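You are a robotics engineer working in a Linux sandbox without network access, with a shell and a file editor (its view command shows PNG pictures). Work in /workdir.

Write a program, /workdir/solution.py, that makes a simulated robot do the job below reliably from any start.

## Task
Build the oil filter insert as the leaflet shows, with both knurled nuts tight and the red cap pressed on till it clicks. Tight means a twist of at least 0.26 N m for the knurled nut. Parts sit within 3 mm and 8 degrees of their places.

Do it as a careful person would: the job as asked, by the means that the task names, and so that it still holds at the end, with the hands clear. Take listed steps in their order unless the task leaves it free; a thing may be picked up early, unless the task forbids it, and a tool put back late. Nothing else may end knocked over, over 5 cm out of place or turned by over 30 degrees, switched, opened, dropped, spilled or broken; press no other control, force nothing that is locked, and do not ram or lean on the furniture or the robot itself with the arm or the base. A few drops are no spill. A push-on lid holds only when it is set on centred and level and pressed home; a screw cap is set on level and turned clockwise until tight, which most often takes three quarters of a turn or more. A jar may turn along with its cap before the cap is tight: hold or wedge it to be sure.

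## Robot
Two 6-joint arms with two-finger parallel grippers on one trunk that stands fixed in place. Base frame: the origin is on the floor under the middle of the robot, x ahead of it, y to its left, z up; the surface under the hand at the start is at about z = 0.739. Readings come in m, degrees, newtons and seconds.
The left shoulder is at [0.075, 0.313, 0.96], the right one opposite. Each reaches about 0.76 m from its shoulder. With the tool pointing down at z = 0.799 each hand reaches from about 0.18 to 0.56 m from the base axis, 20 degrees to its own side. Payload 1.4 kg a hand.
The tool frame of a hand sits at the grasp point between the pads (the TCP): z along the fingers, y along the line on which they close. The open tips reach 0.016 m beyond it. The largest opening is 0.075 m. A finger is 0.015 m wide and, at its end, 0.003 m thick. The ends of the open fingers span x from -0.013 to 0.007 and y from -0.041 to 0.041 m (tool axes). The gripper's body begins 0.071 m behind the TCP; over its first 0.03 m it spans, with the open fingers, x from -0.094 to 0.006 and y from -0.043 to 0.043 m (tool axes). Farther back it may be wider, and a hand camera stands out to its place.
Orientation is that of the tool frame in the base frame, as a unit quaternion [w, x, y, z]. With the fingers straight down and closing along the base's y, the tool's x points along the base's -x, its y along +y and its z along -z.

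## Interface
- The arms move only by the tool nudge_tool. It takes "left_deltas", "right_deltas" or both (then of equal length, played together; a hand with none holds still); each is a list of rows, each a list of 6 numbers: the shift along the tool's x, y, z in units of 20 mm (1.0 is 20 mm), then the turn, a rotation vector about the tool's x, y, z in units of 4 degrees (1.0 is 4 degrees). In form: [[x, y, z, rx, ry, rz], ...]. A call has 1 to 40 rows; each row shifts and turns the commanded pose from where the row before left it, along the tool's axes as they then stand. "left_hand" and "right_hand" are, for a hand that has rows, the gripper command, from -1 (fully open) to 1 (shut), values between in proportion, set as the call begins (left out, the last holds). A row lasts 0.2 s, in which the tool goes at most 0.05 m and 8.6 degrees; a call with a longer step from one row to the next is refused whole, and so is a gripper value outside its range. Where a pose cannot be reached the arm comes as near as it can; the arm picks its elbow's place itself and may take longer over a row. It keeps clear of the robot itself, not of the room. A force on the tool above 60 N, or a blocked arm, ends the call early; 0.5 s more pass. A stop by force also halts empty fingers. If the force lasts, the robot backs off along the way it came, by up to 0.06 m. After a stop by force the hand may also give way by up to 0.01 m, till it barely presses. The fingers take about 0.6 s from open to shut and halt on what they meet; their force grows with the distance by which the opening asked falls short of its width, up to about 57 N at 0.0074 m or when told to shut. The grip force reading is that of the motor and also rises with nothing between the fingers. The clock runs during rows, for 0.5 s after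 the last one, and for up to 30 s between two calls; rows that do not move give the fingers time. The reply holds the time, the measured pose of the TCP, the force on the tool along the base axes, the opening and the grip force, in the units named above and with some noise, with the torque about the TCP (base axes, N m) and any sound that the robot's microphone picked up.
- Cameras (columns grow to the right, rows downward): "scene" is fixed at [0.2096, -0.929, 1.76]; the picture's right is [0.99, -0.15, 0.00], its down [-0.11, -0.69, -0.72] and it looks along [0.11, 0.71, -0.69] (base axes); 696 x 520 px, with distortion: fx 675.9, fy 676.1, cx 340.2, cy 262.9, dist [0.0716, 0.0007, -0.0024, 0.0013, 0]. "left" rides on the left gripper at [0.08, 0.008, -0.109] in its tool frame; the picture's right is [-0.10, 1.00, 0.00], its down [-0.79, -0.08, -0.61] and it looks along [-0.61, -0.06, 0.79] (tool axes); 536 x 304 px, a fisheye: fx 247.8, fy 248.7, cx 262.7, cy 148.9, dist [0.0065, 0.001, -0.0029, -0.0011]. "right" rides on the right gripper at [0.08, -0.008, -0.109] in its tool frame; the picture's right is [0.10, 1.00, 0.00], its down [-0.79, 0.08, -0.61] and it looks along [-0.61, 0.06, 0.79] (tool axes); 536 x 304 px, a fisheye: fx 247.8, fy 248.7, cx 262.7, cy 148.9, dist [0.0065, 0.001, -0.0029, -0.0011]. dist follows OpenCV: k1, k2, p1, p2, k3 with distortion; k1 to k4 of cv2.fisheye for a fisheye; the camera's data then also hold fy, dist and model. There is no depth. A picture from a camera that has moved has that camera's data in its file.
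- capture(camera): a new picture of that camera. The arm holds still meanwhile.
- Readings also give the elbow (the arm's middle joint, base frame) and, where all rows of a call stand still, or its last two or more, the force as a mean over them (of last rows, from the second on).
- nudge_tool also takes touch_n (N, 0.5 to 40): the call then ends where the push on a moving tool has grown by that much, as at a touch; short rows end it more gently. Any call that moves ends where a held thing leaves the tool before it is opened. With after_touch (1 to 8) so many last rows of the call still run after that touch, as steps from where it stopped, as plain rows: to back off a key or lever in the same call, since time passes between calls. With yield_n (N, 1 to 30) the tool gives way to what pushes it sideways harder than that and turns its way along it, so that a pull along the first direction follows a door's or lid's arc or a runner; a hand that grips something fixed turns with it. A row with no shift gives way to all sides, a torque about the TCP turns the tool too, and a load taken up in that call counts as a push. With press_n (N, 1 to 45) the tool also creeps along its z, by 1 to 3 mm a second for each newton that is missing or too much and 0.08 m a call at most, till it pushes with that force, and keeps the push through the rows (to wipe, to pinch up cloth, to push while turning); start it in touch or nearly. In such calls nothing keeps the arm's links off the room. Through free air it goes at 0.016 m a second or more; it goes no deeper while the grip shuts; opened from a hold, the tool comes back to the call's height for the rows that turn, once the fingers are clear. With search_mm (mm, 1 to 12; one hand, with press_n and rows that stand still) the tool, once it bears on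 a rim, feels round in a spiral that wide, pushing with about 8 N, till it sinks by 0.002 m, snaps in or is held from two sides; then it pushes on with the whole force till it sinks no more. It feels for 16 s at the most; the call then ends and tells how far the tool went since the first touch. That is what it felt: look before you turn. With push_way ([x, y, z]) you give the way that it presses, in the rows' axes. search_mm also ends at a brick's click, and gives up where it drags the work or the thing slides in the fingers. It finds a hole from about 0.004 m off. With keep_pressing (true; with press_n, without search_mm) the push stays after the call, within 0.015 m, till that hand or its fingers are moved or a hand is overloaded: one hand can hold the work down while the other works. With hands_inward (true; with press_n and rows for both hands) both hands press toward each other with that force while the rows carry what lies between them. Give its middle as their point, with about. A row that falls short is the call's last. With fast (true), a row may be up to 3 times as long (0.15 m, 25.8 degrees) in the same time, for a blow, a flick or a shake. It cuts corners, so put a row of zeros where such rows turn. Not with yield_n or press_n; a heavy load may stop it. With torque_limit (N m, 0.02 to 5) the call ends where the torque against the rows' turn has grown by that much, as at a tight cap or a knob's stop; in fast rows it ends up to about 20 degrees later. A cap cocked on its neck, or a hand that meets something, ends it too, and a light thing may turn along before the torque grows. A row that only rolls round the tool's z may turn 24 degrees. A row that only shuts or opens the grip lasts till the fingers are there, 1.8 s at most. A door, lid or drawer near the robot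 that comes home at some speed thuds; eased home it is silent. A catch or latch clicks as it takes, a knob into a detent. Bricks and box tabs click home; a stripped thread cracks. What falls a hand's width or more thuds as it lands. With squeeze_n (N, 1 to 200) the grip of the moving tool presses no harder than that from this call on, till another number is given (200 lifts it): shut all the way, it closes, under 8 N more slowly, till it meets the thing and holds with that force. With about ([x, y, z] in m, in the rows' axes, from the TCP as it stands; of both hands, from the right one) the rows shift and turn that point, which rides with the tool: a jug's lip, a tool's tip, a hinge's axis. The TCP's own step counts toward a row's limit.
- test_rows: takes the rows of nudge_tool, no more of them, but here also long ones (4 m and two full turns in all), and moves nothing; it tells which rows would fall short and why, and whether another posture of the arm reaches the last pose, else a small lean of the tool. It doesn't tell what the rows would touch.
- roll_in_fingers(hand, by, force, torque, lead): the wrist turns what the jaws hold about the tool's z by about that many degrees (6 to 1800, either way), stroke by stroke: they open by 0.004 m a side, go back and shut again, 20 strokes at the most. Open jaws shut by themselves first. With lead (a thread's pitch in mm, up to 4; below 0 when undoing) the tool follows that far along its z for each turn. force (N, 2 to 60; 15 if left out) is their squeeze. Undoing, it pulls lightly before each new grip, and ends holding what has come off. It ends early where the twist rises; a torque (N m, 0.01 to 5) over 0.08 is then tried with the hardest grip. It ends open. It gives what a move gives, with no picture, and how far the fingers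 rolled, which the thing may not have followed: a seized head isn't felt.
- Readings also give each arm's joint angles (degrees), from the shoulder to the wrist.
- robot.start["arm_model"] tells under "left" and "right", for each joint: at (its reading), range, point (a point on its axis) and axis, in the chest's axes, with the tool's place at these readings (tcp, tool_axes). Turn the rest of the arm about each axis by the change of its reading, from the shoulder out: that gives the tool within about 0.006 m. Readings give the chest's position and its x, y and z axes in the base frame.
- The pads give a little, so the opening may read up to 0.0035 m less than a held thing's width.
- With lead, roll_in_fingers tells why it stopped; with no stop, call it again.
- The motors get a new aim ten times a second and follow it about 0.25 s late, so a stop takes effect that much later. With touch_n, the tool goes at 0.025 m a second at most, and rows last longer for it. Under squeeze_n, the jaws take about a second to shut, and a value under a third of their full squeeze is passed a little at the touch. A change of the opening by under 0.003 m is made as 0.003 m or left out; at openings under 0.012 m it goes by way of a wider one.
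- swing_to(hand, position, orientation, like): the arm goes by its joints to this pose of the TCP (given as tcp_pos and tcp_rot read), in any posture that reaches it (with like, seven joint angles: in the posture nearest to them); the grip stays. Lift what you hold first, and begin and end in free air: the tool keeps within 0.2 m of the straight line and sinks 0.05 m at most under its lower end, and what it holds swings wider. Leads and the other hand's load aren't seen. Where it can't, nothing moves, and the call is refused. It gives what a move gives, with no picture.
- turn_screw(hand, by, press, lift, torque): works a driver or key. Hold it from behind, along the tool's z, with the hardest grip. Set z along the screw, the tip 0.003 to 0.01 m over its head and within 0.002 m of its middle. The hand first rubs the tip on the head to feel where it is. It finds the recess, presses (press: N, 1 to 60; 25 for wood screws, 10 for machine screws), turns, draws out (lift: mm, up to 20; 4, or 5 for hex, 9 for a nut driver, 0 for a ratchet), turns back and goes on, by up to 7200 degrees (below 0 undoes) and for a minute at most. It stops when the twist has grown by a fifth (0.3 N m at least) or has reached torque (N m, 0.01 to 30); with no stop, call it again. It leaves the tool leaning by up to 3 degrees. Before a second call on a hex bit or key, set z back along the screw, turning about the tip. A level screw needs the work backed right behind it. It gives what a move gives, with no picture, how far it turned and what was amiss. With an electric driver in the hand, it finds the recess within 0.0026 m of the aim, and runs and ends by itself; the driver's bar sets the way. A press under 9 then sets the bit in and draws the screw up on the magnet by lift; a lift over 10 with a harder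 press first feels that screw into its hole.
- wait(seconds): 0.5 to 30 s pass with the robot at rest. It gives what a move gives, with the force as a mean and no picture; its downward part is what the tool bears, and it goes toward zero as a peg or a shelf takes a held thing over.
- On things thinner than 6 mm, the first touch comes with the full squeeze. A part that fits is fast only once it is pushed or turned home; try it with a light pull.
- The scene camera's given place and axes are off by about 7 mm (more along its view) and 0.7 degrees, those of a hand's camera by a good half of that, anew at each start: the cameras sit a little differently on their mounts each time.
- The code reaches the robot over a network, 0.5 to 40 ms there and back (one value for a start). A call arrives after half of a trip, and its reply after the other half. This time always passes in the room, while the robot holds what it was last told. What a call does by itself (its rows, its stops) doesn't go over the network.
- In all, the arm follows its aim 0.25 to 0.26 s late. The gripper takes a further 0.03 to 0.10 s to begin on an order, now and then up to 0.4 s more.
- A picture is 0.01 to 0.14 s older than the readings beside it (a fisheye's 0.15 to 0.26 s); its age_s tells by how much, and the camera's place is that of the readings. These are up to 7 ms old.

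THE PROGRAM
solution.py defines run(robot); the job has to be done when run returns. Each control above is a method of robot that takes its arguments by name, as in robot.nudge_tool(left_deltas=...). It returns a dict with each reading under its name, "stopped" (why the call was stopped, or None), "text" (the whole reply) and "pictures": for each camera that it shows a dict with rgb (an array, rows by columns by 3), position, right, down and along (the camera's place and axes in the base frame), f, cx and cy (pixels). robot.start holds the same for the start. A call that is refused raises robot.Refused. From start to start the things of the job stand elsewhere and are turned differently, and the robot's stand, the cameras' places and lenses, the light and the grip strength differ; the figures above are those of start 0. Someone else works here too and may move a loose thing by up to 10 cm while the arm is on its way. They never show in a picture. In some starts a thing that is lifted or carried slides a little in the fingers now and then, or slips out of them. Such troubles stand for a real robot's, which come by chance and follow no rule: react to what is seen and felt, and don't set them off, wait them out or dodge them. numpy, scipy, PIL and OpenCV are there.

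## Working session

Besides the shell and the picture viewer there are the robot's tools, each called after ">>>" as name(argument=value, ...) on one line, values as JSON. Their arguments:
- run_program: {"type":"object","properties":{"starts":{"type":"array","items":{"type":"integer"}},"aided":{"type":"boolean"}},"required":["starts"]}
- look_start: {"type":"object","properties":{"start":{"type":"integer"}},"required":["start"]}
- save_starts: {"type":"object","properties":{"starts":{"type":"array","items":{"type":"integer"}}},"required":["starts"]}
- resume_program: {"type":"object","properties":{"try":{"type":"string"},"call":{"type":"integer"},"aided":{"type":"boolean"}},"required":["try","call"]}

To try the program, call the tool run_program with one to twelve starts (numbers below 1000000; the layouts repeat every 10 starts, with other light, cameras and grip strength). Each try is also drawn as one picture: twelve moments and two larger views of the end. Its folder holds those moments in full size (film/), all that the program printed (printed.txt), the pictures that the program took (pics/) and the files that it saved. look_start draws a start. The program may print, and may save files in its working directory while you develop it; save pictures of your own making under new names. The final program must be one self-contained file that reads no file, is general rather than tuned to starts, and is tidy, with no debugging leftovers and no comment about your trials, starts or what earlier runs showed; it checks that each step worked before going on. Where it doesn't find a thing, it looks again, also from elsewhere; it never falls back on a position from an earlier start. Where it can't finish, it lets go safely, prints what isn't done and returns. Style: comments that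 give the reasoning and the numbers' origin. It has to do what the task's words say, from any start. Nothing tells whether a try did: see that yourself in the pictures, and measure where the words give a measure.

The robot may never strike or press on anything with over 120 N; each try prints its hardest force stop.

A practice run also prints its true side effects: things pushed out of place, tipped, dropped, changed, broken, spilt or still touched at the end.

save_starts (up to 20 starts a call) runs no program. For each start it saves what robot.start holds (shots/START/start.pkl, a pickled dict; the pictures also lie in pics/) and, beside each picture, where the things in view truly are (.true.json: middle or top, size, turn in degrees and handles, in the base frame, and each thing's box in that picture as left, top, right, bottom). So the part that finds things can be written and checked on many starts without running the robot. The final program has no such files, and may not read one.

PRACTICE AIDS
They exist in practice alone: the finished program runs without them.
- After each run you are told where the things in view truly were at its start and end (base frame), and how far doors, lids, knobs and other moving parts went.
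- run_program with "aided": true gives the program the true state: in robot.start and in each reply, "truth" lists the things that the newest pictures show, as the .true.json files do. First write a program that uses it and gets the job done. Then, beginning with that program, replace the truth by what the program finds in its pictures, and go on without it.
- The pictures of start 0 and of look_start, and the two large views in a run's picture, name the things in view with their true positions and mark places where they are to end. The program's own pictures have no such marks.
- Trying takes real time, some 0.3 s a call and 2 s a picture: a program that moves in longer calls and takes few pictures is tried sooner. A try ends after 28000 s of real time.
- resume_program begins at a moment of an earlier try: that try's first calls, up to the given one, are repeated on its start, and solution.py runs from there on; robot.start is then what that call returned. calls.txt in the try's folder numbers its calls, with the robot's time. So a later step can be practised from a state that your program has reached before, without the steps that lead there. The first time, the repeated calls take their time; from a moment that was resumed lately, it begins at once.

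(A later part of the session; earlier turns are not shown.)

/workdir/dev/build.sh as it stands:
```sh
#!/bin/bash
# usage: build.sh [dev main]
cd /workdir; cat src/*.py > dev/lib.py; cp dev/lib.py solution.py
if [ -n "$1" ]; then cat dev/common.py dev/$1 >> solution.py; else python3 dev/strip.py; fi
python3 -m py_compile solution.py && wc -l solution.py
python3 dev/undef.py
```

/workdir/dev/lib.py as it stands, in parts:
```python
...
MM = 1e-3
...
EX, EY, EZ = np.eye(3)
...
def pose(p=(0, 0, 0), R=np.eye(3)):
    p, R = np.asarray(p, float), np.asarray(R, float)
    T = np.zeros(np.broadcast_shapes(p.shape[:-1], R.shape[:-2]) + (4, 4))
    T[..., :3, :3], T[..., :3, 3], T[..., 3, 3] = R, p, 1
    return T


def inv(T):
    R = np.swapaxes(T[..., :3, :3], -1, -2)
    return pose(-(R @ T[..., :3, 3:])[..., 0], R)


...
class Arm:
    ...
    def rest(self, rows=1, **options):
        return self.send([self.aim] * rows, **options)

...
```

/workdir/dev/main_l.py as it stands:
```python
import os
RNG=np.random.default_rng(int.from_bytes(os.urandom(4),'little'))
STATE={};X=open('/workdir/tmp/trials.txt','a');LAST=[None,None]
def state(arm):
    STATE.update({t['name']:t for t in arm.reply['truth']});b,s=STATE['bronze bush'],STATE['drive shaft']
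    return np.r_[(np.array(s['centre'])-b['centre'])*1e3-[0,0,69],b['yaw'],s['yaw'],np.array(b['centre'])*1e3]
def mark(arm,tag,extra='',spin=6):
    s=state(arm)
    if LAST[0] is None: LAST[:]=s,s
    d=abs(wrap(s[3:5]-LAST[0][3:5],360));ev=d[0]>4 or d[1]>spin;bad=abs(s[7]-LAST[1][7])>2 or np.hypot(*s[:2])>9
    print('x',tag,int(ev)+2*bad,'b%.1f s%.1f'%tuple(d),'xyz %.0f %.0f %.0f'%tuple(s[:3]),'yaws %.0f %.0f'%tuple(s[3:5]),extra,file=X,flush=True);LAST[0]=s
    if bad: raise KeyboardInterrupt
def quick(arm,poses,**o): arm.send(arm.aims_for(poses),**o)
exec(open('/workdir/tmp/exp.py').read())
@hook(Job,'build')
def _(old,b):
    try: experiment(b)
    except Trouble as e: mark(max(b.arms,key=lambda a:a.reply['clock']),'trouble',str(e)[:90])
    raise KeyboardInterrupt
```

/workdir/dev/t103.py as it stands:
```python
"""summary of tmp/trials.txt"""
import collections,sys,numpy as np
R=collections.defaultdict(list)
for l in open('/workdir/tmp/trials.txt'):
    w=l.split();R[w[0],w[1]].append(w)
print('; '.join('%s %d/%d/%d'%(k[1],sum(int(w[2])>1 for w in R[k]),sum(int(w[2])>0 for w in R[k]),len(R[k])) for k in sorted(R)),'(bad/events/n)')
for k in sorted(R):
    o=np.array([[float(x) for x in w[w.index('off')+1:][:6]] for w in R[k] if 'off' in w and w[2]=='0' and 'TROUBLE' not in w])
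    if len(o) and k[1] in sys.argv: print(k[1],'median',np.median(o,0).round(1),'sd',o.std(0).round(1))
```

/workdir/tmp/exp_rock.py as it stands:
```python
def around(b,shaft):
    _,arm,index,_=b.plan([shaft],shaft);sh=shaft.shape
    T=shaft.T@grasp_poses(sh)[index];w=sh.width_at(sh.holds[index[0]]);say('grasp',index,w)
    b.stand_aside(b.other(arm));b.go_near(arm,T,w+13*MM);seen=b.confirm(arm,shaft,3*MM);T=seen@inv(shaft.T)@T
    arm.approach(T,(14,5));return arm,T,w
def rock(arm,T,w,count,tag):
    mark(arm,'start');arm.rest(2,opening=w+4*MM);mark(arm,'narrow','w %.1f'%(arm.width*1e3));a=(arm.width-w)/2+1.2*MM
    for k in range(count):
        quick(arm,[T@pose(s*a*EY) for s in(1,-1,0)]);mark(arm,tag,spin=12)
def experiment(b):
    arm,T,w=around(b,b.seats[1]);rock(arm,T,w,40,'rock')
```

>>> resume_program(try="059_start77", call=503, aided=true)

```text
start 77: the program ran to its end; ended at 977 s after 23 calls; force stops 0; side effects: cf top is still touched; picture: runs/081_start77/film.png
truly, at the start (base frame, m): filter candle middle [0.372, 0.3, 0.815], turned -92.0 degrees; filter candle middle [0.428, 0.298, 0.815], turned -92.0 degrees; filter candle middle [0.37, 0.244, 0.815], turned -92.0 degrees; filter candle middle [0.426, 0.242, 0.815], turned -92.0 degrees; filter candle middle [0.489, -0.063, 0.815], turned -73.0 degrees; filter candle middle [0.543, -0.047, 0.815], turned -73.0 degrees; filter candle middle [0.506, -0.117, 0.815], turned -73.0 degrees; filter candle middle [0.56, -0.1, 0.815], turned -73.0 degrees; distance tube middle [0.535, 0.511, 0.825], turned -84.0 degrees; distance tube middle [0.547, 0.396, 0.825], turned -84.0 degrees; bronze bush middle [0.33, 0.011, 0.758], turned 0.0 degrees; drive shaft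 middle [0.541, 0.454, 0.83], turned -84.0 degrees; top plate middle [0.496, -0.264, 0.754], turned 108.0 degrees; gear wheel middle [0.347, -0.24, 0.75], turned 151.0 degrees; retaining cap middle [0.577, 0.26, 0.751], turned 59.0 degrees; knurled nut middle [0.427, -0.043, 0.751], turned 101.0 degrees
truly, at the end (base frame, m): filter candle middle [0.582, 0.081, 0.831], turned -113.0 degrees; filter candle middle [0.483, 0.138, 0.831], turned -69.0 degrees; filter candle middle [0.578, 0.118, 0.831], turned -133.0 degrees; filter candle middle [0.553, 0.146, 0.831], turned -105.0 degrees; filter candle middle [0.493, 0.042, 0.831], turned -64.0 degrees; filter candle middle [0.468, 0.069, 0.831], turned -42.0 degrees; filter candle middle [0.564, 0.049, 0.831], turned -64.0 degrees; filter candle middle [0.465, 0.106, 0.831], turned -49.0 degrees; distance tube middle [0.518, 0.153, 0.833], turned -84.0 degrees; bronze bush middle [0.524, 0.093, 0.782], turned 31.0 degrees; drive shaft middle [0.524, 0.094, 0.853], turned -65.0 degrees; top plate middle [0.524, 0.094, 0.896], turned 96.0 degrees; gear wheel middle [0.347, -0.24, 0.75], turned 151.0 degrees; retaining cap middle [0.577, 0.26, 0.751], turned 59.0 degrees; knurled nut middle [0.427, -0.043, 0.751], turned 101.0 degrees; knurled nut middle [0.367, -0.107, 0.751], turned 96.0 degrees
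```

```bash
cd /workdir; python3 dev/t103.py; grep -E "hover|-in|-open|^x [a-z-]* [123]" tmp/trials.txt | cut -c3-100
```

```text
after 0/0/1; c-in 0/0/2; c-open 0/0/1; hover 0/0/2; lift 1/1/1; load 1/1/2; shut 0/0/1 (bad/events/n)
hover 0 b0.0 s0.0 xyz 0 0 -0 yaws 30 -84 off 0.6 0.0 40.8 -0.0 -0.2 0.0
c-in 0 b0.0 s0.0 xyz 0 1 -0 yaws 30 -84 off 2.6 1.3 17.7 -0.6 -1.7 0.2
lift 3 b9.0 s80.0 xyz -20 19 -62 yaws 21 -4 off 2.0 1.3 60.2 0.4 -0.9 0.4
hover 0 b0.0 s0.0 xyz 0 0 -0 yaws 30 -84 off -0.1 -0.1 41.0 0.1 -0.1 0.1
c-in 0 b0.0 s0.0 xyz 0 0 -0 yaws 30 -84 off 0.1 -1.5 -1.0 -0.2 -0.0 -0.4
c-open 0 b0.0 s0.0 xyz 0 0 -0 yaws 30 -84 plate 0
load 3 b1.0 s19.0 xyz 1 0 3 yaws 31 -65 
```

```bash
cd /workdir; cp tmp/exp.py tmp/exp_plunge.py; cp tmp/exp_rock.py tmp/exp.py; cat >> tmp/exp.py <<'E'
def experiment(b):
    arm,T,w=around(b,b.seats[1])
    mark(arm,'start');arm.rest(3,opening=w+4*MM);mark(arm,'narrow','w %.1f'%(arm.width*1e3));side=RNG.choice([-1,1])
    for k in range(30):
        a=(arm.width-w)/2+[2.6,1.4][k%2]*MM
        quick(arm,[T@pose(side*a*EY)]*2);mark(arm,'tilted','%.1f'%((inv(T)@arm.tool)[1,3]*1e3))
    for k in range(12):
        quick(arm,[T@pose(side*a*EY*(k%2))]*2);mark(arm,['back','tip'][k%2],'%.1f'%((inv(T)@arm.tool)[1,3]*1e3))
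E
: > tmp/trials.txt; dev/build.sh main_l.py >/dev/null
```

```text
(no output)
```

>>> resume_program(try="059_start77", call=503, aided=true)

```text
start 77: the program ran to its end; ended at 967 s after 14 calls; force stops 0; side effects: none; picture: runs/082_start77/film.png
truly, at the start (base frame, m): filter candle middle [0.372, 0.3, 0.815], turned -92.0 degrees; filter candle middle [0.428, 0.298, 0.815], turned -92.0 degrees; filter candle middle [0.37, 0.244, 0.815], turned -92.0 degrees; filter candle middle [0.426, 0.242, 0.815], turned -92.0 degrees; filter candle middle [0.489, -0.063, 0.815], turned -73.0 degrees; filter candle middle [0.543, -0.047, 0.815], turned -73.0 degrees; filter candle middle [0.506, -0.117, 0.815], turned -73.0 degrees; filter candle middle [0.56, -0.1, 0.815], turned -73.0 degrees; distance tube middle [0.535, 0.511, 0.825], turned -84.0 degrees; distance tube middle [0.547, 0.396, 0.825], turned -84.0 degrees; bronze bush middle [0.33, 0.011, 0.758], turned 0.0 degrees; drive shaft middle [0.541, 0.454, 0.83], turned -84.0 degrees; top plate middle [0.496, -0.264, 0.754], turned 108.0 degrees; gear wheel middle [0.347, -0.24, 0.75], turned 151.0 degrees; retaining cap middle [0.577, 0.26, 0.751], turned 59.0 degrees; knurled nut middle [0.427, -0.043, 0.751], turned 101.0 degrees
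truly, at the end (base frame, m): filter candle middle [0.583, 0.081, 0.831], turned -109.0 degrees; filter candle middle [0.484, 0.138, 0.831], turned -69.0 degrees; filter candle middle [0.578, 0.118, 0.831], turned -126.0 degrees; filter candle middle [0.553, 0.145, 0.831], turned -104.0 degrees; filter candle middle [0.493, 0.042, 0.831], turned -64.0 degrees; filter candle middle [0.468, 0.069, 0.831], turned -42.0 degrees; filter candle middle [0.564, 0.049, 0.831], turned -64.0 degrees; filter candle middle [0.465, 0.106, 0.831], turned -49.0 degrees; distance tube middle [0.53, 0.033, 0.833], turned -125.0 degrees; distance tube middle [0.518, 0.153, 0.833], turned -84.0 degrees; bronze bush middle [0.523, 0.094, 0.783], turned 84.0 degrees; drive shaft middle [0.518, 0.104, 0.851], turned -62.0 degrees; top plate middle [0.496, -0.264, 0.754], turned 108.0 degrees; gear wheel middle [0.347, -0.24, 0.75], turned 151.0 degrees; retaining cap middle [0.577, 0.26, 0.751], turned 59.0 degrees; knurled nut middle [0.427, -0.043, 0.751], turned 101.0 degrees
```

>>> resume_program(try="059_start77", call=503, aided=true)

```text
start 77: the program ran to its end; ended at 1001 s after 50 calls; force stops 0; side effects: none; picture: runs/083_start77/film.png
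truly, at the start (base frame, m): filter candle middle [0.372, 0.3, 0.815], turned -92.0 degrees; filter candle middle [0.428, 0.298, 0.815], turned -92.0 degrees; filter candle middle [0.37, 0.244, 0.815], turned -92.0 degrees; filter candle middle [0.426, 0.242, 0.815], turned -92.0 degrees; filter candle middle [0.489, -0.063, 0.815], turned -73.0 degrees; filter candle middle [0.543, -0.047, 0.815], turned -73.0 degrees; filter candle middle [0.506, -0.117, 0.815], turned -73.0 degrees; filter candle middle [0.56, -0.1, 0.815], turned -73.0 degrees; distance tube middle [0.535, 0.511, 0.825], turned -84.0 degrees; distance tube middle [0.547, 0.396, 0.825], turned -84.0 degrees; bronze bush middle [0.33, 0.011, 0.758], turned 0.0 degrees; drive shaft middle [0.541, 0.454, 0.83], turned -84.0 degrees; top plate middle [0.496, -0.264, 0.754], turned 108.0 degrees; gear wheel middle [0.347, -0.24, 0.75], turned 151.0 degrees; retaining cap middle [0.577, 0.26, 0.751], turned 59.0 degrees; knurled nut middle [0.427, -0.043, 0.751], turned 101.0 degrees
truly, at the end (base frame, m): filter candle middle [0.583, 0.081, 0.831], turned -109.0 degrees; filter candle middle [0.484, 0.138, 0.831], turned -69.0 degrees; filter candle middle [0.578, 0.118, 0.831], turned -126.0 degrees; filter candle middle [0.553, 0.145, 0.831], turned -104.0 degrees; filter candle middle [0.493, 0.042, 0.831], turned -64.0 degrees; filter candle middle [0.468, 0.069, 0.831], turned -42.0 degrees; filter candle middle [0.564, 0.049, 0.831], turned -64.0 degrees; filter candle middle [0.465, 0.106, 0.831], turned -49.0 degrees; distance tube middle [0.53, 0.033, 0.833], turned -125.0 degrees; distance tube middle [0.518, 0.153, 0.833], turned -84.0 degrees; bronze bush middle [0.524, 0.093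, 0.781], turned 30.0 degrees; drive shaft middle [0.524, 0.093, 0.85], turned -84.0 degrees; top plate middle [0.496, -0.264, 0.754], turned 108.0 degrees; gear wheel middle [0.347, -0.24, 0.75], turned 151.0 degrees; retaining cap middle [0.577, 0.26, 0.751], turned 59.0 degrees; knurled nut middle [0.427, -0.043, 0.751], turned 101.0 degrees
```

```bash
cd /workdir; python3 dev/t103.py; awk '{printf "%s%s:%s,%s,%s y%s %s%s", substr($2,1,2),$3,$7,$8,$9,$12,$13,($2=="narrow"?"\n":" | ")}' tmp/trials.txt
```

```text
back 0/0/6; narrow 0/0/2; start 0/0/2; tilted 1/2/36; tip 0/0/6 (bad/events/n)
st0:0,0,-0 y-84  | na0:0,0,-0 y-84 w
ti0:0,0,-0 y-84 3.4 | ti0:0,-1,-0 y-83 2.8 | ti0:0,0,-0 y-83 2.9 | ti1:-1,1,-0 y-121 2.2 | ti0:0,0,-0 y-122 3.2 | ti3:-5,10,-1 y-62 13.3 | st0:0,0,-0 y-84  | na0:0,0,-0 y-84 w
ti0:0,0,-0 y-84 -3.1 | ti0:0,0,-0 y-84 -3.2 | ti0:0,0,-0 y-84 -3.1 | ti0:0,0,-0 y-84 -2.6 | ti0:0,0,-0 y-84 -3.3 | ti0:0,0,-0 y-84 -1.6 | ti0:0,0,-0 y-84 -3.1 | ti0:0,0,-0 y-84 -2.7 | ti0:0,0,-0 y-84 -3.3 | ti0:0,0,-0 y-84 -2.6 | ti0:0,0,-0 y-84 -3.4 | ti0:0,0,-0 y-84 -2.7 | ti0:0,0,-0 y-84 -2.9 | ti0:0,0,-0 y-84 -1.8 | ti0:0,0,-0 y-84 -3.2 | ti0:0,0,-0 y-84 -3.0 | ti0:0,0,-0 y-84 -3.2 | ti0:0,0,-0 y-84 -1.9 | ti0:0,0,-0 y-84 -3.2 | ti0:0,0,-0 y-84 -2.6 | ti0:0,0,-0 y-84 -3.2 | ti0:0,0,-0 y-84 -2.5 | ti0:0,0,-0 y-84 -3.1 | ti0:0,0,-0 y-84 -1.9 | ti0:0,-1,-0 y-84 -2.9 | ti0:0,0,-0 y-84 -2.6 | ti0:0,0,-0 y-84 -3.1 | ti0:0,0,-0 y-84 -2.7 | ti0:0,0,-0 y-84 -2.8 | ti0:0,0,-0 y-84 -2.9 | ba0:0,0,-0 y-84 -0.5 | ti0:0,0,-0 y-84 -2.5 | ba0:0,0,-0 y-84 -0.5 | ti0:0,0,-0 y-84 -2.0 | ba0:0,0,-0 y-84 -0.7 | ti0:0,0,-0 y-84 -2.4 | ba0:0,0,-0 y-84 0.2 | ti0:0,0,-0 y-84 -2.2 | ba0:0,0,-0 y-84 -0.4 | ti0:0,0,-0 y-84 -3.0 | ba0:0,0,-0 y-84 0.4 | ti0:0,0,-0 y-84 -2.4 | 
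```

```bash
cd /workdir; sed -i 's/\[2.6,1.4\]\[k%2\]/[3.8,2.6][k%2]/; s/quick(arm,\[T@pose(side\*a\*EY)\]\*2)/quick(arm,[T@pose(side*a*EY)]*3)/; s/side=RNG.choice(\[-1,1\])/side=1 if os.path.getsize("\/workdir\/tmp\/trials.txt")<150 else -1/; s/range(30)/range(20)/' tmp/exp.py; : > tmp/trials.txt; dev/build.sh main_l.py >/dev/null
```

```text
(no output)
```

>>> resume_program(try="059_start77", call=503, aided=true)

```text
start 77: the program ran to its end; ended at 964 s after 11 calls; force stops 0; side effects: none; picture: runs/084_start77/film.png
truly, at the start (base frame, m): filter candle middle [0.372, 0.3, 0.815], turned -92.0 degrees; filter candle middle [0.428, 0.298, 0.815], turned -92.0 degrees; filter candle middle [0.37, 0.244, 0.815], turned -92.0 degrees; filter candle middle [0.426, 0.242, 0.815], turned -92.0 degrees; filter candle middle [0.489, -0.063, 0.815], turned -73.0 degrees; filter candle middle [0.543, -0.047, 0.815], turned -73.0 degrees; filter candle middle [0.506, -0.117, 0.815], turned -73.0 degrees; filter candle middle [0.56, -0.1, 0.815], turned -73.0 degrees; distance tube middle [0.535, 0.511, 0.825], turned -84.0 degrees; distance tube middle [0.547, 0.396, 0.825], turned -84.0 degrees; bronze bush middle [0.33, 0.011, 0.758], turned 0.0 degrees; drive shaft middle [0.541, 0.454, 0.83], turned -84.0 degrees; top plate middle [0.496, -0.264, 0.754], turned 108.0 degrees; gear wheel middle [0.347, -0.24, 0.75], turned 151.0 degrees; retaining cap middle [0.577, 0.26, 0.751], turned 59.0 degrees; knurled nut middle [0.427, -0.043, 0.751], turned 101.0 degrees
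truly, at the end (base frame, m): filter candle middle [0.582, 0.081, 0.831], turned -100.0 degrees; filter candle middle [0.484, 0.138, 0.831], turned -69.0 degrees; filter candle middle [0.578, 0.118, 0.831], turned -126.0 degrees; filter candle middle [0.553, 0.145, 0.831], turned -104.0 degrees; filter candle middle [0.493, 0.042, 0.831], turned -64.0 degrees; filter candle middle [0.468, 0.069, 0.831], turned -42.0 degrees; filter candle middle [0.563, 0.049, 0.831], turned -63.0 degrees; filter candle middle [0.465, 0.106, 0.831], turned -49.0 degrees; distance tube middle [0.53, 0.033, 0.833], turned -125.0 degrees; distance tube middle [0.518, 0.153, 0.833], turned -84.0 degrees; bronze bush middle [0.523, 0.093, 0.781], turned 0.0 degrees; drive shaft middle [0.774, -0.143, 0.755], turned 47.0 degrees; top plate middle [0.496, -0.264, 0.754], turned 108.0 degrees; gear wheel middle [0.347, -0.24, 0.75], turned 151.0 degrees; retaining cap middle [0.577, 0.26, 0.751], turned 59.0 degrees; knurled nut middle [0.427, -0.043, 0.751], turned 101.0 degrees
```

>>> resume_program(try="059_start77", call=503, aided=true)

```text
start 77: the program ran to its end; ended at 995 s after 40 calls; force stops 0; side effects: none; picture: runs/085_start77/film.png
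truly, at the start (base frame, m): filter candle middle [0.372, 0.3, 0.815], turned -92.0 degrees; filter candle middle [0.428, 0.298, 0.815], turned -92.0 degrees; filter candle middle [0.37, 0.244, 0.815], turned -92.0 degrees; filter candle middle [0.426, 0.242, 0.815], turned -92.0 degrees; filter candle middle [0.489, -0.063, 0.815], turned -73.0 degrees; filter candle middle [0.543, -0.047, 0.815], turned -73.0 degrees; filter candle middle [0.506, -0.117, 0.815], turned -73.0 degrees; filter candle middle [0.56, -0.1, 0.815], turned -73.0 degrees; distance tube middle [0.535, 0.511, 0.825], turned -84.0 degrees; distance tube middle [0.547, 0.396, 0.825], turned -84.0 degrees; bronze bush middle [0.33, 0.011, 0.758], turned 0.0 degrees; drive shaft middle [0.541, 0.454, 0.83], turned -84.0 degrees; top plate middle [0.496, -0.264, 0.754], turned 108.0 degrees; gear wheel middle [0.347, -0.24, 0.75], turned 151.0 degrees; retaining cap middle [0.577, 0.26, 0.751], turned 59.0 degrees; knurled nut middle [0.427, -0.043, 0.751], turned 101.0 degrees
truly, at the end (base frame, m): filter candle middle [0.583, 0.081, 0.831], turned -109.0 degrees; filter candle middle [0.484, 0.138, 0.831], turned -69.0 degrees; filter candle middle [0.578, 0.118, 0.831], turned -126.0 degrees; filter candle middle [0.553, 0.145, 0.831], turned -104.0 degrees; filter candle middle [0.493, 0.042, 0.831], turned -64.0 degrees; filter candle middle [0.468, 0.069, 0.831], turned -42.0 degrees; filter candle middle [0.564, 0.049, 0.831], turned -64.0 degrees; filter candle middle [0.465, 0.106, 0.831], turned -49.0 degrees; distance tube middle [0.53, 0.033, 0.833], turned -125.0 degrees; distance tube middle [0.518, 0.153, 0.833], turned -84.0 degrees; bronze bush middle [0.524, 0.093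, 0.781], turned 30.0 degrees; drive shaft middle [0.524, 0.093, 0.85], turned -84.0 degrees; top plate middle [0.496, -0.264, 0.754], turned 108.0 degrees; gear wheel middle [0.347, -0.24, 0.75], turned 151.0 degrees; retaining cap middle [0.577, 0.26, 0.751], turned 59.0 degrees; knurled nut middle [0.427, -0.043, 0.751], turned 101.0 degrees
```

```bash
cd /workdir; python3 dev/t103.py; awk '{printf "%s%s:%s,%s y%s %s%s", substr($2,1,3),$3,$7,$8,$12,$13,($2=="narrow"?"\n":"|")}' tmp/trials.txt
```

```text
back 0/0/6; narrow 0/0/2; start 0/0/2; tilted 1/1/23; tip 0/0/6 (bad/events/n)
sta0:0,0 y-84 |nar0:0,0 y-84 w
til0:0,0 y-84 3.8|til0:-1,0 y-85 3.4|til3:252,-236 y31 7.1|sta0:0,0 y-84 |nar0:0,0 y-84 w
til0:0,-1 y-84 -3.5|til0:0,0 y-84 -2.9|til0:0,0 y-84 -3.4|til0:0,0 y-84 -2.6|til0:0,0 y-84 -3.5|til0:0,0 y-84 -2.8|til0:0,0 y-84 -3.1|til0:0,0 y-84 -2.7|til0:0,0 y-84 -3.3|til0:0,0 y-84 -3.2|til0:0,0 y-84 -3.4|til0:0,0 y-84 -2.8|til0:0,0 y-84 -3.2|til0:0,0 y-84 -2.9|til0:0,0 y-84 -3.3|til0:0,0 y-84 -3.1|til0:0,0 y-84 -3.3|til0:0,0 y-84 -2.9|til0:0,0 y-84 -3.5|til0:0,0 y-84 -2.3|bac0:0,0 y-84 0.7|tip0:0,0 y-84 -2.9|bac0:0,0 y-84 0.1|tip0:0,0 y-84 -2.6|bac0:0,0 y-84 0.2|tip0:0,0 y-84 -3.2|bac0:0,0 y-84 0.4|tip0:0,0 y-84 -2.9|bac0:0,0 y-84 0.5|tip0:0,0 y-84 -2.7|bac0:0,0 y-84 -0.0|tip0:0,0 y-84 -3.1|
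```

```bash
cd /workdir; sed -n 60,200p src/a_basics.py; cat src/b_vision.py
```

```text
def pose(p=(0, 0, 0), R=np.eye(3)):
    p, R = np.asarray(p, float), np.asarray(R, float)
    T = np.zeros(np.broadcast_shapes(p.shape[:-1], R.shape[:-2]) + (4, 4))
    T[..., :3, :3], T[..., :3, 3], T[..., 3, 3] = R, p, 1
    return T


def inv(T):
    R = np.swapaxes(T[..., :3, :3], -1, -2)
    return pose(-(R @ T[..., :3, 3:])[..., 0], R)


def apply(T, P):
    """Points P (n x 3) carried by each pose of T."""
    return np.asarray(P, float) @ np.swapaxes(T[..., :3, :3], -1, -2) + T[..., None, :3, 3]


def point(T, p):
    return T[..., :3, :3] @ np.asarray(p, float) + T[..., :3, 3]


def shifted(T, d):
    return pose(T[..., :3, 3] + d, T[..., :3, :3])


def moved(T, d):
    """T shifted by d[:3] and turned about its own origin by the rotation vector d[3:]."""
    return pose(T[:3, 3] + d[:3], rot_exp(d[3:]) @ T[:3, :3])


def offset(A, B):
    """The d for which moved(B, d) is A."""
    return np.r_[A[:3, 3] - B[:3, 3], rot_log(A[:3, :3] @ B[:3, :3].T)]


def upright(p, yaw=0.0):
    return pose(p, turn(2, yaw))


def yaw_of(T):
    return np.arctan2(T[..., 1, 0], T[..., 0, 0])


def lean_of(T):
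    return np.arccos(np.clip(T[..., 2, 2], -1, 1))


def wrap(angle, period=2 * np.pi):
    return (angle + period / 2) % period - period / 2


def ring(radius, count, z=0.0, phase=0.0):
    a = phase + np.arange(count) * 2 * np.pi / count
    return np.c_[radius * np.cos(a), radius * np.sin(a), np.full(count, z)]


def grid(*axes):
    return np.stack(np.meshgrid(*axes, indexing="ij"), -1).reshape(-1, len(axes))


def attitude(heading, lean):
    """Tool axes with a level closing line and the fingers leaning from down toward heading."""
    return turn(2, heading) @ turn(1, np.pi - np.asarray(lean))


# ---------------------------------------------------------------- arm kinematics
# Link lengths and joint ranges are those of robot.start["arm_model"], with the right arm's
# signs. Poses here are relative to the point where the first axis meets the shoulder's level.

SHOULDER, UPPER_ARM, WRIST = 0.02, 0.264, 0.074
FOREARM, TOOL = np.array([-0.06, 0, 0.245]), np.array([0.044, 0, 0.1663])
JOINT_LOW = np.array([-148, -88, 2, -88, 2, -118]) * DEG
JOINT_HIGH = np.array([148, 118, 175, 88, 178, 118]) * DEG


def chain(q):
    """The tool's pose, and a point on each joint's axis and its direction."""
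    R1 = turn(2, q[..., 0])
    R2 = R1 @ turn(1, q[..., 1])
    R3 = R2 @ turn(1, q[..., 2])
    R4 = R3 @ turn(1, q[..., 3])
    R = R4 @ turn(0, q[..., 4] - np.pi / 2) @ turn(2, q[..., 5])
    shoulder = R1[..., 0] * SHOULDER
    elbow = shoulder + R2[..., 2] * UPPER_ARM
    wrist = elbow + R3 @ FOREARM
    hub = wrist + R4[..., 2] * WRIST
    points = np.stack([0 * hub, shoulder, elbow, wrist, hub, hub], -2)
    axes = np.stack([R1[..., 2], R1[..., 1], R1[..., 1], R1[..., 1], R4[..., 0], R[..., 2]], -2)
    return pose(hub + R @ TOOL, R), points, axes


def joints_for(T):
    """Joint angles with the elbow up; a pose out of reach gives a straight elbow."""
    hub = T[..., :3, 3] - T[..., :3, :3] @ TOOL
    q1 = np.arctan2(hub[..., 1], hub[..., 0])
    M = turn(2, -q1) @ T[..., :3, :3]
    pitch = np.arctan2(M[..., 0, 2], M[..., 2, 2]) % (2 * np.pi)
    q5 = np.arccos(np.clip(M[..., 1, 2], -1, 1))
    N = turn(0, np.pi / 2 - q5) @ turn(1, -pitch) @ M
    x = np.hypot(hub[..., 0], hub[..., 1]) - SHOULDER - WRIST * np.sin(pitch)
    z = hub[..., 2] - WRIST * np.cos(pitch)
    a, b = UPPER_ARM, norm(FOREARM)
    bend = np.arccos(np.clip((x * x + z * z - a * a - b * b) / (2 * a * b), -1, 1))
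    q2 = np.arctan2(x, z) - np.arctan2(b * np.sin(bend), a + b * np.cos(bend))
    q3 = bend + np.arctan2(-FOREARM[0], FOREARM[2])
    return np.stack([q1, q2, q3, pitch - q2 - q3, q5, np.arctan2(N[..., 1, 0], N[..., 0, 0])], -1)


def motion_per_joint(points, axes, at):
    """6 x 6: shift of the point at, and turn, for a unit turn of each joint."""
    return np.c_[np.cross(axes, at - points), axes].T


def sag_levers(q):
    """For the three pitch joints: how far out from each the weight behind it hangs."""
    T, points, axes = chain(q)
    weight = points[..., 4, :] + 0.06 * T[..., :3, 2]
    levers = np.cross(axes[..., 1:4, :], weight[..., None, :] - points[..., 1:4, :])
    return -levers[..., 2]


# ---------------------------------------------------------------- pictures

def sample(image, uv):
    """Bilinear reading of an image at any array of pixel positions."""
    flat = uv.reshape(-1, 2).astype(np.float32)
    rows = np.zeros((-(-max(len(flat), 1) // 512) * 512, 2), np.float32)
    rows[:len(flat)] = flat
    out = cv2.remap(image, rows.reshape(-1, 512, 2), None, cv2.INTER_LINEAR,
                    borderMode=cv2.BORDER_REPLICATE)
    return out.reshape((-1,) + image.shape[2:])[:len(flat)].reshape(uv.shape[:-1] + image.shape[2:])


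def given_pose(picture):
    U, _, V = np.linalg.svd(np.array([picture["right"], picture["down"], picture["along"]]).T)
    return pose(picture["position"], U @ V)


class View:
    """A picture with its camera's pose T, and the convex pieces of the hand that block it."""

    def __init__(self, picture, T, blockers=()):
        self.picture, self.T, self.blockers = picture, T, blockers
        self.focus = np.array([picture["f"], picture["fy"]])
        self.middle = np.array([picture["cx"], picture["cy"]])
        self.dist = np.array(picture["dist"])
        self.size = np.array(picture["rgb"].shape[1::-1])
        self.novel = None  # in a search: 0 for the pixels on the edges of what is known, else 1

    @property
    @functools.lru_cache(6)
    def light(self):
        """Blur spreads light, not grey values: only in linear light does an edge stay in place."""
        return cv2.LUT(np.asarray(self.picture["rgb"], np.uint8), np.float32(np.linspace(0, 1, 256) ** 2.2))

    @property
    def eye(self):
        return self.T[:3, 3]

    def pixels(self, P):
        """Where points show, by the fisheye model of OpenCV."""
        X = (P - self.eye) @ self.T[:3, :3]
        r = np.hypot(X[..., 0], X[..., 1]) + 1e-12
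        t = np.arctan2(r, X[..., 2])
        s, k = np.minimum(t * t, 2.0), self.dist
        xy = X[..., :2] * (t * (1 + s * (k[0] + s * (k[1] + s * (k[2] + s * k[3])))) / r)[..., None]
        return xy * self.focus + self.middle

    def pixel_rates(self, P):
        """Pixels of the points, and how they move per metre (n x 2 x 3)."""
        uv = self.pixels(P)
        return uv, np.stack([(self.pixels(P + 1e-5 * e) - uv) * 1e5 for e in np.eye(3)], -1)

    def framed(self, uv, border=2.0):
        inside = ((uv > border) & (uv < self.size - 1 - border)).all(-1)
        return inside & (norm(uv - self.size / 2, axis=-1) < self.size[0] / 2 - border)  # black corners

    @functools.lru_cache(6)
    def slopes(self):
        """Relative change of each colour per pixel, across and down."""
        soft = cv2.GaussianBlur(self.light, (0, 0), 0.8)
        level = cv2.GaussianBlur(self.light, (0, 0), 1.5) + DARKNESS
        return [cv2.Sobel(soft, -1, *d, scale=1 / 8) / level for d in ((1, 0), (0, 1))]

    def sees(self, P, columns=()):
        """Which points are in the picture and not behind the hand or one of the columns."""
        seen = self.framed(self.pixels(P))
        P = P[seen]
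        way = self.eye - P
        free = ~pierces(P, way, np.reshape(columns, (-1, 8))).any(1)
        for planes in self.blockers:
            planes = planes @ inv(self.T)
            start, rate = planes[:, :3] @ P.T + planes[:, 3:], planes[:, :3] @ way.T
            cut = -start / np.where(abs(rate) < 1e-9, 1e-9, rate)
            enter = np.where(rate <= -1e-9, cut, 0).max(0, initial=0)
            free &= enter >= np.where(rate > -1e-9, cut, 1).min(0, initial=1)
        seen[seen] = free
        return seen


DARKNESS = 0.012  # linear light below which a picture is mostly grain


def pierces(P, way, columns):
    """Whether the stretch from P to P + way runs through each column (foot, axis, height, radius)."""
    foot, axis, height, radius = columns[:, :3], columns[:, 3:6], columns[:, 6], columns[:, 7]
    z, dz = P @ axis.T - (foot * axis).sum(1), way @ axis.T
    dz = np.where(abs(dz) < 1e-9, 1e-9, dz)
    a = (way * way).sum(1, keepdims=True) - dz * dz + 1e-12
    b = (P * way).sum(1, keepdims=True) - way @ foot.T - z * dz
    square = b * b - a * (cdist(P, foot, "sqeuclidean") - z * z - radius ** 2)
    root = np.sqrt(np.maximum(square, 0))
    enter = np.maximum(np.maximum((-b - root) / a, np.minimum(-z / dz, (height - z) / dz)), 0)
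    leave = np.minimum(np.minimum((-b + root) / a, np.maximum(-z / dz, (height - z) / dz)), 1)
    return (square > 0) & (enter < leave)


# An outline is an array with a row for each point on an edge: its place (3), the edge's
# direction (3), the direction out of the thing (3), and whether it is brighter outside (1),
# darker (-1) or may be either (0).

def circle_edge(radius, z, centre=(0, 0), brighter=0, pitch=2 * MM):
    out = ring(1.0, int(np.clip(2 * np.pi * radius / pitch, 12, 90)))
    return np.c_[out * radius + [*centre, z], np.cross(EZ, out), out, np.full(len(out), brighter)]


def line_edge(a, b, out, brighter=0, pitch=2.5 * MM):
    a, b = np.asarray(a, float), np.asarray(b, float)
    count = int(np.clip(norm(b - a) / pitch, 2, 30))
    t = (np.arange(count)[:, None] + 0.5) / count
    return np.c_[a + t * (b - a), np.tile(np.r_[unit(b - a), out, brighter], (count, 1))]


def box_edge(half, z, brighter=0, pitch=2.5 * MM):
    corners = np.array([[1, 1, 0], [-1, 1, 0], [-1, -1, 0], [1, -1, 0], [1, 1, 0]]) * [*half, 0] + z * EZ
    return np.vstack([line_edge(a, b, np.cross(unit(b - a), EZ), brighter, pitch)
                      for a, b in zip(corners, corners[1:])])


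def carried(T, outline):
    R = T[:3, :3].T
    return np.c_[apply(T, outline[:, :3]), outline[:, 3:6] @ R, outline[:, 6:9] @ R, outline[:, 9]]


def carry_columns(T, columns):
    return np.c_[apply(T, columns[:, :3]), columns[:, 3:6] @ T[:3, :3].T, columns[:, 6:]]


def across(view, outline):
    """Pixels of an outline, its outward normals in the picture, and the pixels' rates."""
    uv, rates = view.pixel_rates(outline[:, :3])
    along = unit((rates @ outline[:, 3:6, None])[..., 0])
    normal = np.c_[-along[:, 1], along[:, 0]]
    outward = ((rates @ outline[:, 6:9, None])[..., 0] * normal).sum(1)
    return uv, normal * np.where(outward < 0, -1, 1)[:, None], rates


def find_edges(view, outline, window):
    """How many pixels outside of each outline point the picture's edge lies, how surely (0 to 1),
    and how many pixels the point moves that way per metre."""
    uv, normal, rates = across(view, outline)
    steps = np.arange(-window - 3, window + 3.01, 0.5)
    line = uv[:, None] + normal[:, None] * steps[:, None]
    beside = (normal[:, ::-1] * [1, -1])[:, None] * 0.8
    profile = sample(view.light, np.array([line - beside, line, line + beside])).mean(0)
    level = profile.mean(1, keepdims=True)
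    level = (level + level.mean(2, keepdims=True)) / 2 + DARKNESS
    slope = 2 * gaussian_filter1d(profile / level, 1.5, axis=1, order=1)
    size = np.sqrt((slope ** 2).mean(2))
    peak = (size[:, 1:-1] > size[:, :-2]) & (size[:, 1:-1] >= size[:, 2:])
    peak &= (slope.mean(2)[:, 1:-1] * outline[:, 9:] >= 0) & (abs(steps[1:-1]) <= window)
    # A step of a tenth in brightness gives 0.04 a pixel, which is just above grain and wood figure.
    sure = size[:, 1:-1] ** 2 / (size[:, 1:-1] ** 2 + 0.05 ** 2) * peak
    best = (sure * size[:, 1:-1] ** 0.5 * np.exp(-(steps[1:-1] / window) ** 2)).argmax(1)
    row = np.arange(len(uv))
    a, b, c = (size[row, best + k] for k in range(3))
    found = steps[best + 1] + 0.25 * np.clip((a - c) / np.minimum(a - 2 * b + c, -1e-9), -2, 2)
    return found, sure[row, best], (normal[:, :, None] * rates).sum(1)


def edge_strength(view, uv, normal, brighter):
    """0 to 1: how clear an edge with this normal the picture has at each pixel position."""
    gx, gy = (sample(s, uv) for s in view.slopes())
    nx, ny = normal[..., :1].astype(np.float32), normal[..., 1:].astype(np.float32)
    slope, cross = gx * nx + gy * ny, gy * nx - gx * ny
    size = np.maximum((slope ** 2 - 2 * cross ** 2).mean(-1), 0)
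    return size / (size + 0.07 ** 2) * (slope.mean(-1) * brighter >= 0) * view.framed(uv)


def best_pose(views, outline_of, T, poses):
    """The one of the poses, all near T, at which the outline meets the most edges, and their share."""
    total, count = np.zeros(len(poses)), 0
    for view in views:
        outline = outline_of(view, T)
        outline = outline[::len(outline) // 120 + 1]
        if len(outline):
            _, normal, _ = across(view, outline)
            uv = view.pixels(apply(poses @ inv(T), outline[:, :3]))
            total += edge_strength(view, uv, normal, outline[:, 9]).sum(1)
            count += len(outline)
    return poses[total.argmax()] if count else T, total.max() / max(count, 1)


class Fit:
    """Lays an outline on the edges in the views, starting at the pose start.

    outline_of(view, T) gives the visible outline; prior is the inverse covariance (6 x 6) of the
    pose about expected. Afterwards T is the pose, support the share of the outline that has an
    edge within a pixel, and H and g are the normal equations of the pictures alone at T.
    """
    PIXEL = 0.45  # neighbouring points err together, so this is about twice their scatter

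    def __init__(self, views, outline_of, expected, prior, start=None, windows=(5, 3, 2, 1.5, 1.5)):
        self.T = expected if start is None else start
        self.H, self.g, self.support, self.count = np.zeros((6, 6)), np.zeros(6), 0.0, 0
        for window in windows:
            rows = []
            for view in views:
                outline = outline_of(view, self.T)
                if len(outline):
                    found, sure, rate = find_edges(view, outline, window)
                    rows.append(np.c_[found, sure, rate, np.cross(outline[:, :3] - self.T[:3, 3], rate)])
            if not rows:
                return
            rows = np.vstack(rows)
            found, sure, J = rows[:, 0], rows[:, 1], rows[:, 2:]
            pull, step = prior @ offset(expected, self.T), np.zeros(6)
            for scale in np.linspace(0.8, 0.4, 5) * window:
                weight = sure / (1 + ((found - J @ step) / scale) ** 2) ** 2 / self.PIXEL ** 2
                self.H = J.T @ (J * weight[:, None])
                step = np.linalg.solve(self.H + prior, J.T @ (weight * found) + pull)
            self.T = moved(self.T, step)
            left = found - J @ step
            self.g = J.T @ (weight * left)
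            self.count, self.support = len(left), float((sure * (abs(left) < 1)).mean())


def belief(shift, tilt, R=np.eye(3)):
    """Inverse covariance of a pose from its spreads along and about the axes R."""
    P = np.zeros((6, 6))
    P[:3, :3] = R / np.broadcast_to(shift, 3) ** 2 @ R.T
    P[3:, 3:] = R / np.broadcast_to(tilt, 3) ** 2 @ R.T
    return P


class Chart:
    """The views laid flat on the level plane at height z and averaged.

    Only what lies at that height falls on the same spot in all of them. An edge is kept as a
    complex number with twice its normal's angle, so that it adds up whichever side is brighter.
    """
    STEP, BLOCK = 1.25 * MM, 4  # a pixel covers 1.4 mm of the bench from 0.35 m

    def __init__(self, views, low, high, z, columns=()):
        axes = [np.arange(a, b, self.STEP * self.BLOCK) for a, b in zip(low, high)]
        self.corner = np.array(low) - self.STEP * (self.BLOCK - 1) / 2
        spots = grid(*axes, [z])
        fine = lambda a: cv2.resize(a.reshape(*map(len, axes), -1).astype(np.float32), None,
                                    fx=self.BLOCK, fy=self.BLOCK)
        self.edges, self.colour, total = 0j, 0.0, 0.5  # a spot that only one view shows counts for less
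        for view in views:
            way = view.eye - spots
            weight = fine(view.sees(spots, columns) * np.clip(way[:, 2] * 0.4 ** 3 / norm(way, axis=1) ** 4, 0, 2))
            flat = np.log(cv2.GaussianBlur(sample(view.light, fine(view.pixels(spots))), (0, 0), 0.6) + DARKNESS)
            slope = (cv2.Scharr(flat, -1, 0, 1) + 1j * cv2.Scharr(flat, -1, 1, 0)) / 32
            edge = (slope * slope).mean(2)
            self.edges += weight * edge / (abs(edge) + 0.08 ** 2)
            self.colour += weight[..., None] * flat
            total += weight
        self.edges /= total
        self.colour /= total[..., None]

    def mean_at(self, field, points, weights=1.0):
        """For each cell, the weighted mean of a field at these points about it."""
        cells = np.round(points[:, :2] / self.STEP).astype(int)
        reach = abs(cells).max()
        stencil = np.zeros((2 * reach + 1, 2 * reach + 1), np.float32)
        np.add.at(stencil, tuple(reach + cells.T), weights / len(cells))
        return cv2.filter2D(np.float32(field), -1, stencil, borderType=cv2.BORDER_CONSTANT)

    def edges_met(self, outline):
        normals = (outline[:, 6] + 1j * outline[:, 7]) ** 2
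        return sum(self.mean_at(part(self.edges), outline, part(normals)) for part in (np.real, np.imag))

    def painted(self, spots, hue):
        return self.mean_at(np.clip(self.colour @ hue, 0, 1), spots)

    def peaks(self, score_of, yaws, count, apart):
        """The upright poses that score best; score_of(T) scores all cells for the turn T."""
        best, best_yaw = np.zeros((2, *self.edges.shape))
        for yaw in yaws:
            score = score_of(upright((0, 0, 0), yaw))
            best_yaw[score > best] = yaw
            best = np.maximum(best, score)
        cells = np.argwhere(best == maximum_filter(best, 2 * int(apart / self.STEP) + 1))
        cells = cells[np.argsort(-best[tuple(cells.T)])[:count]]
        return [upright([*(self.corner + cell * self.STEP), 0], best_yaw[tuple(cell)]) for cell in cells]
```

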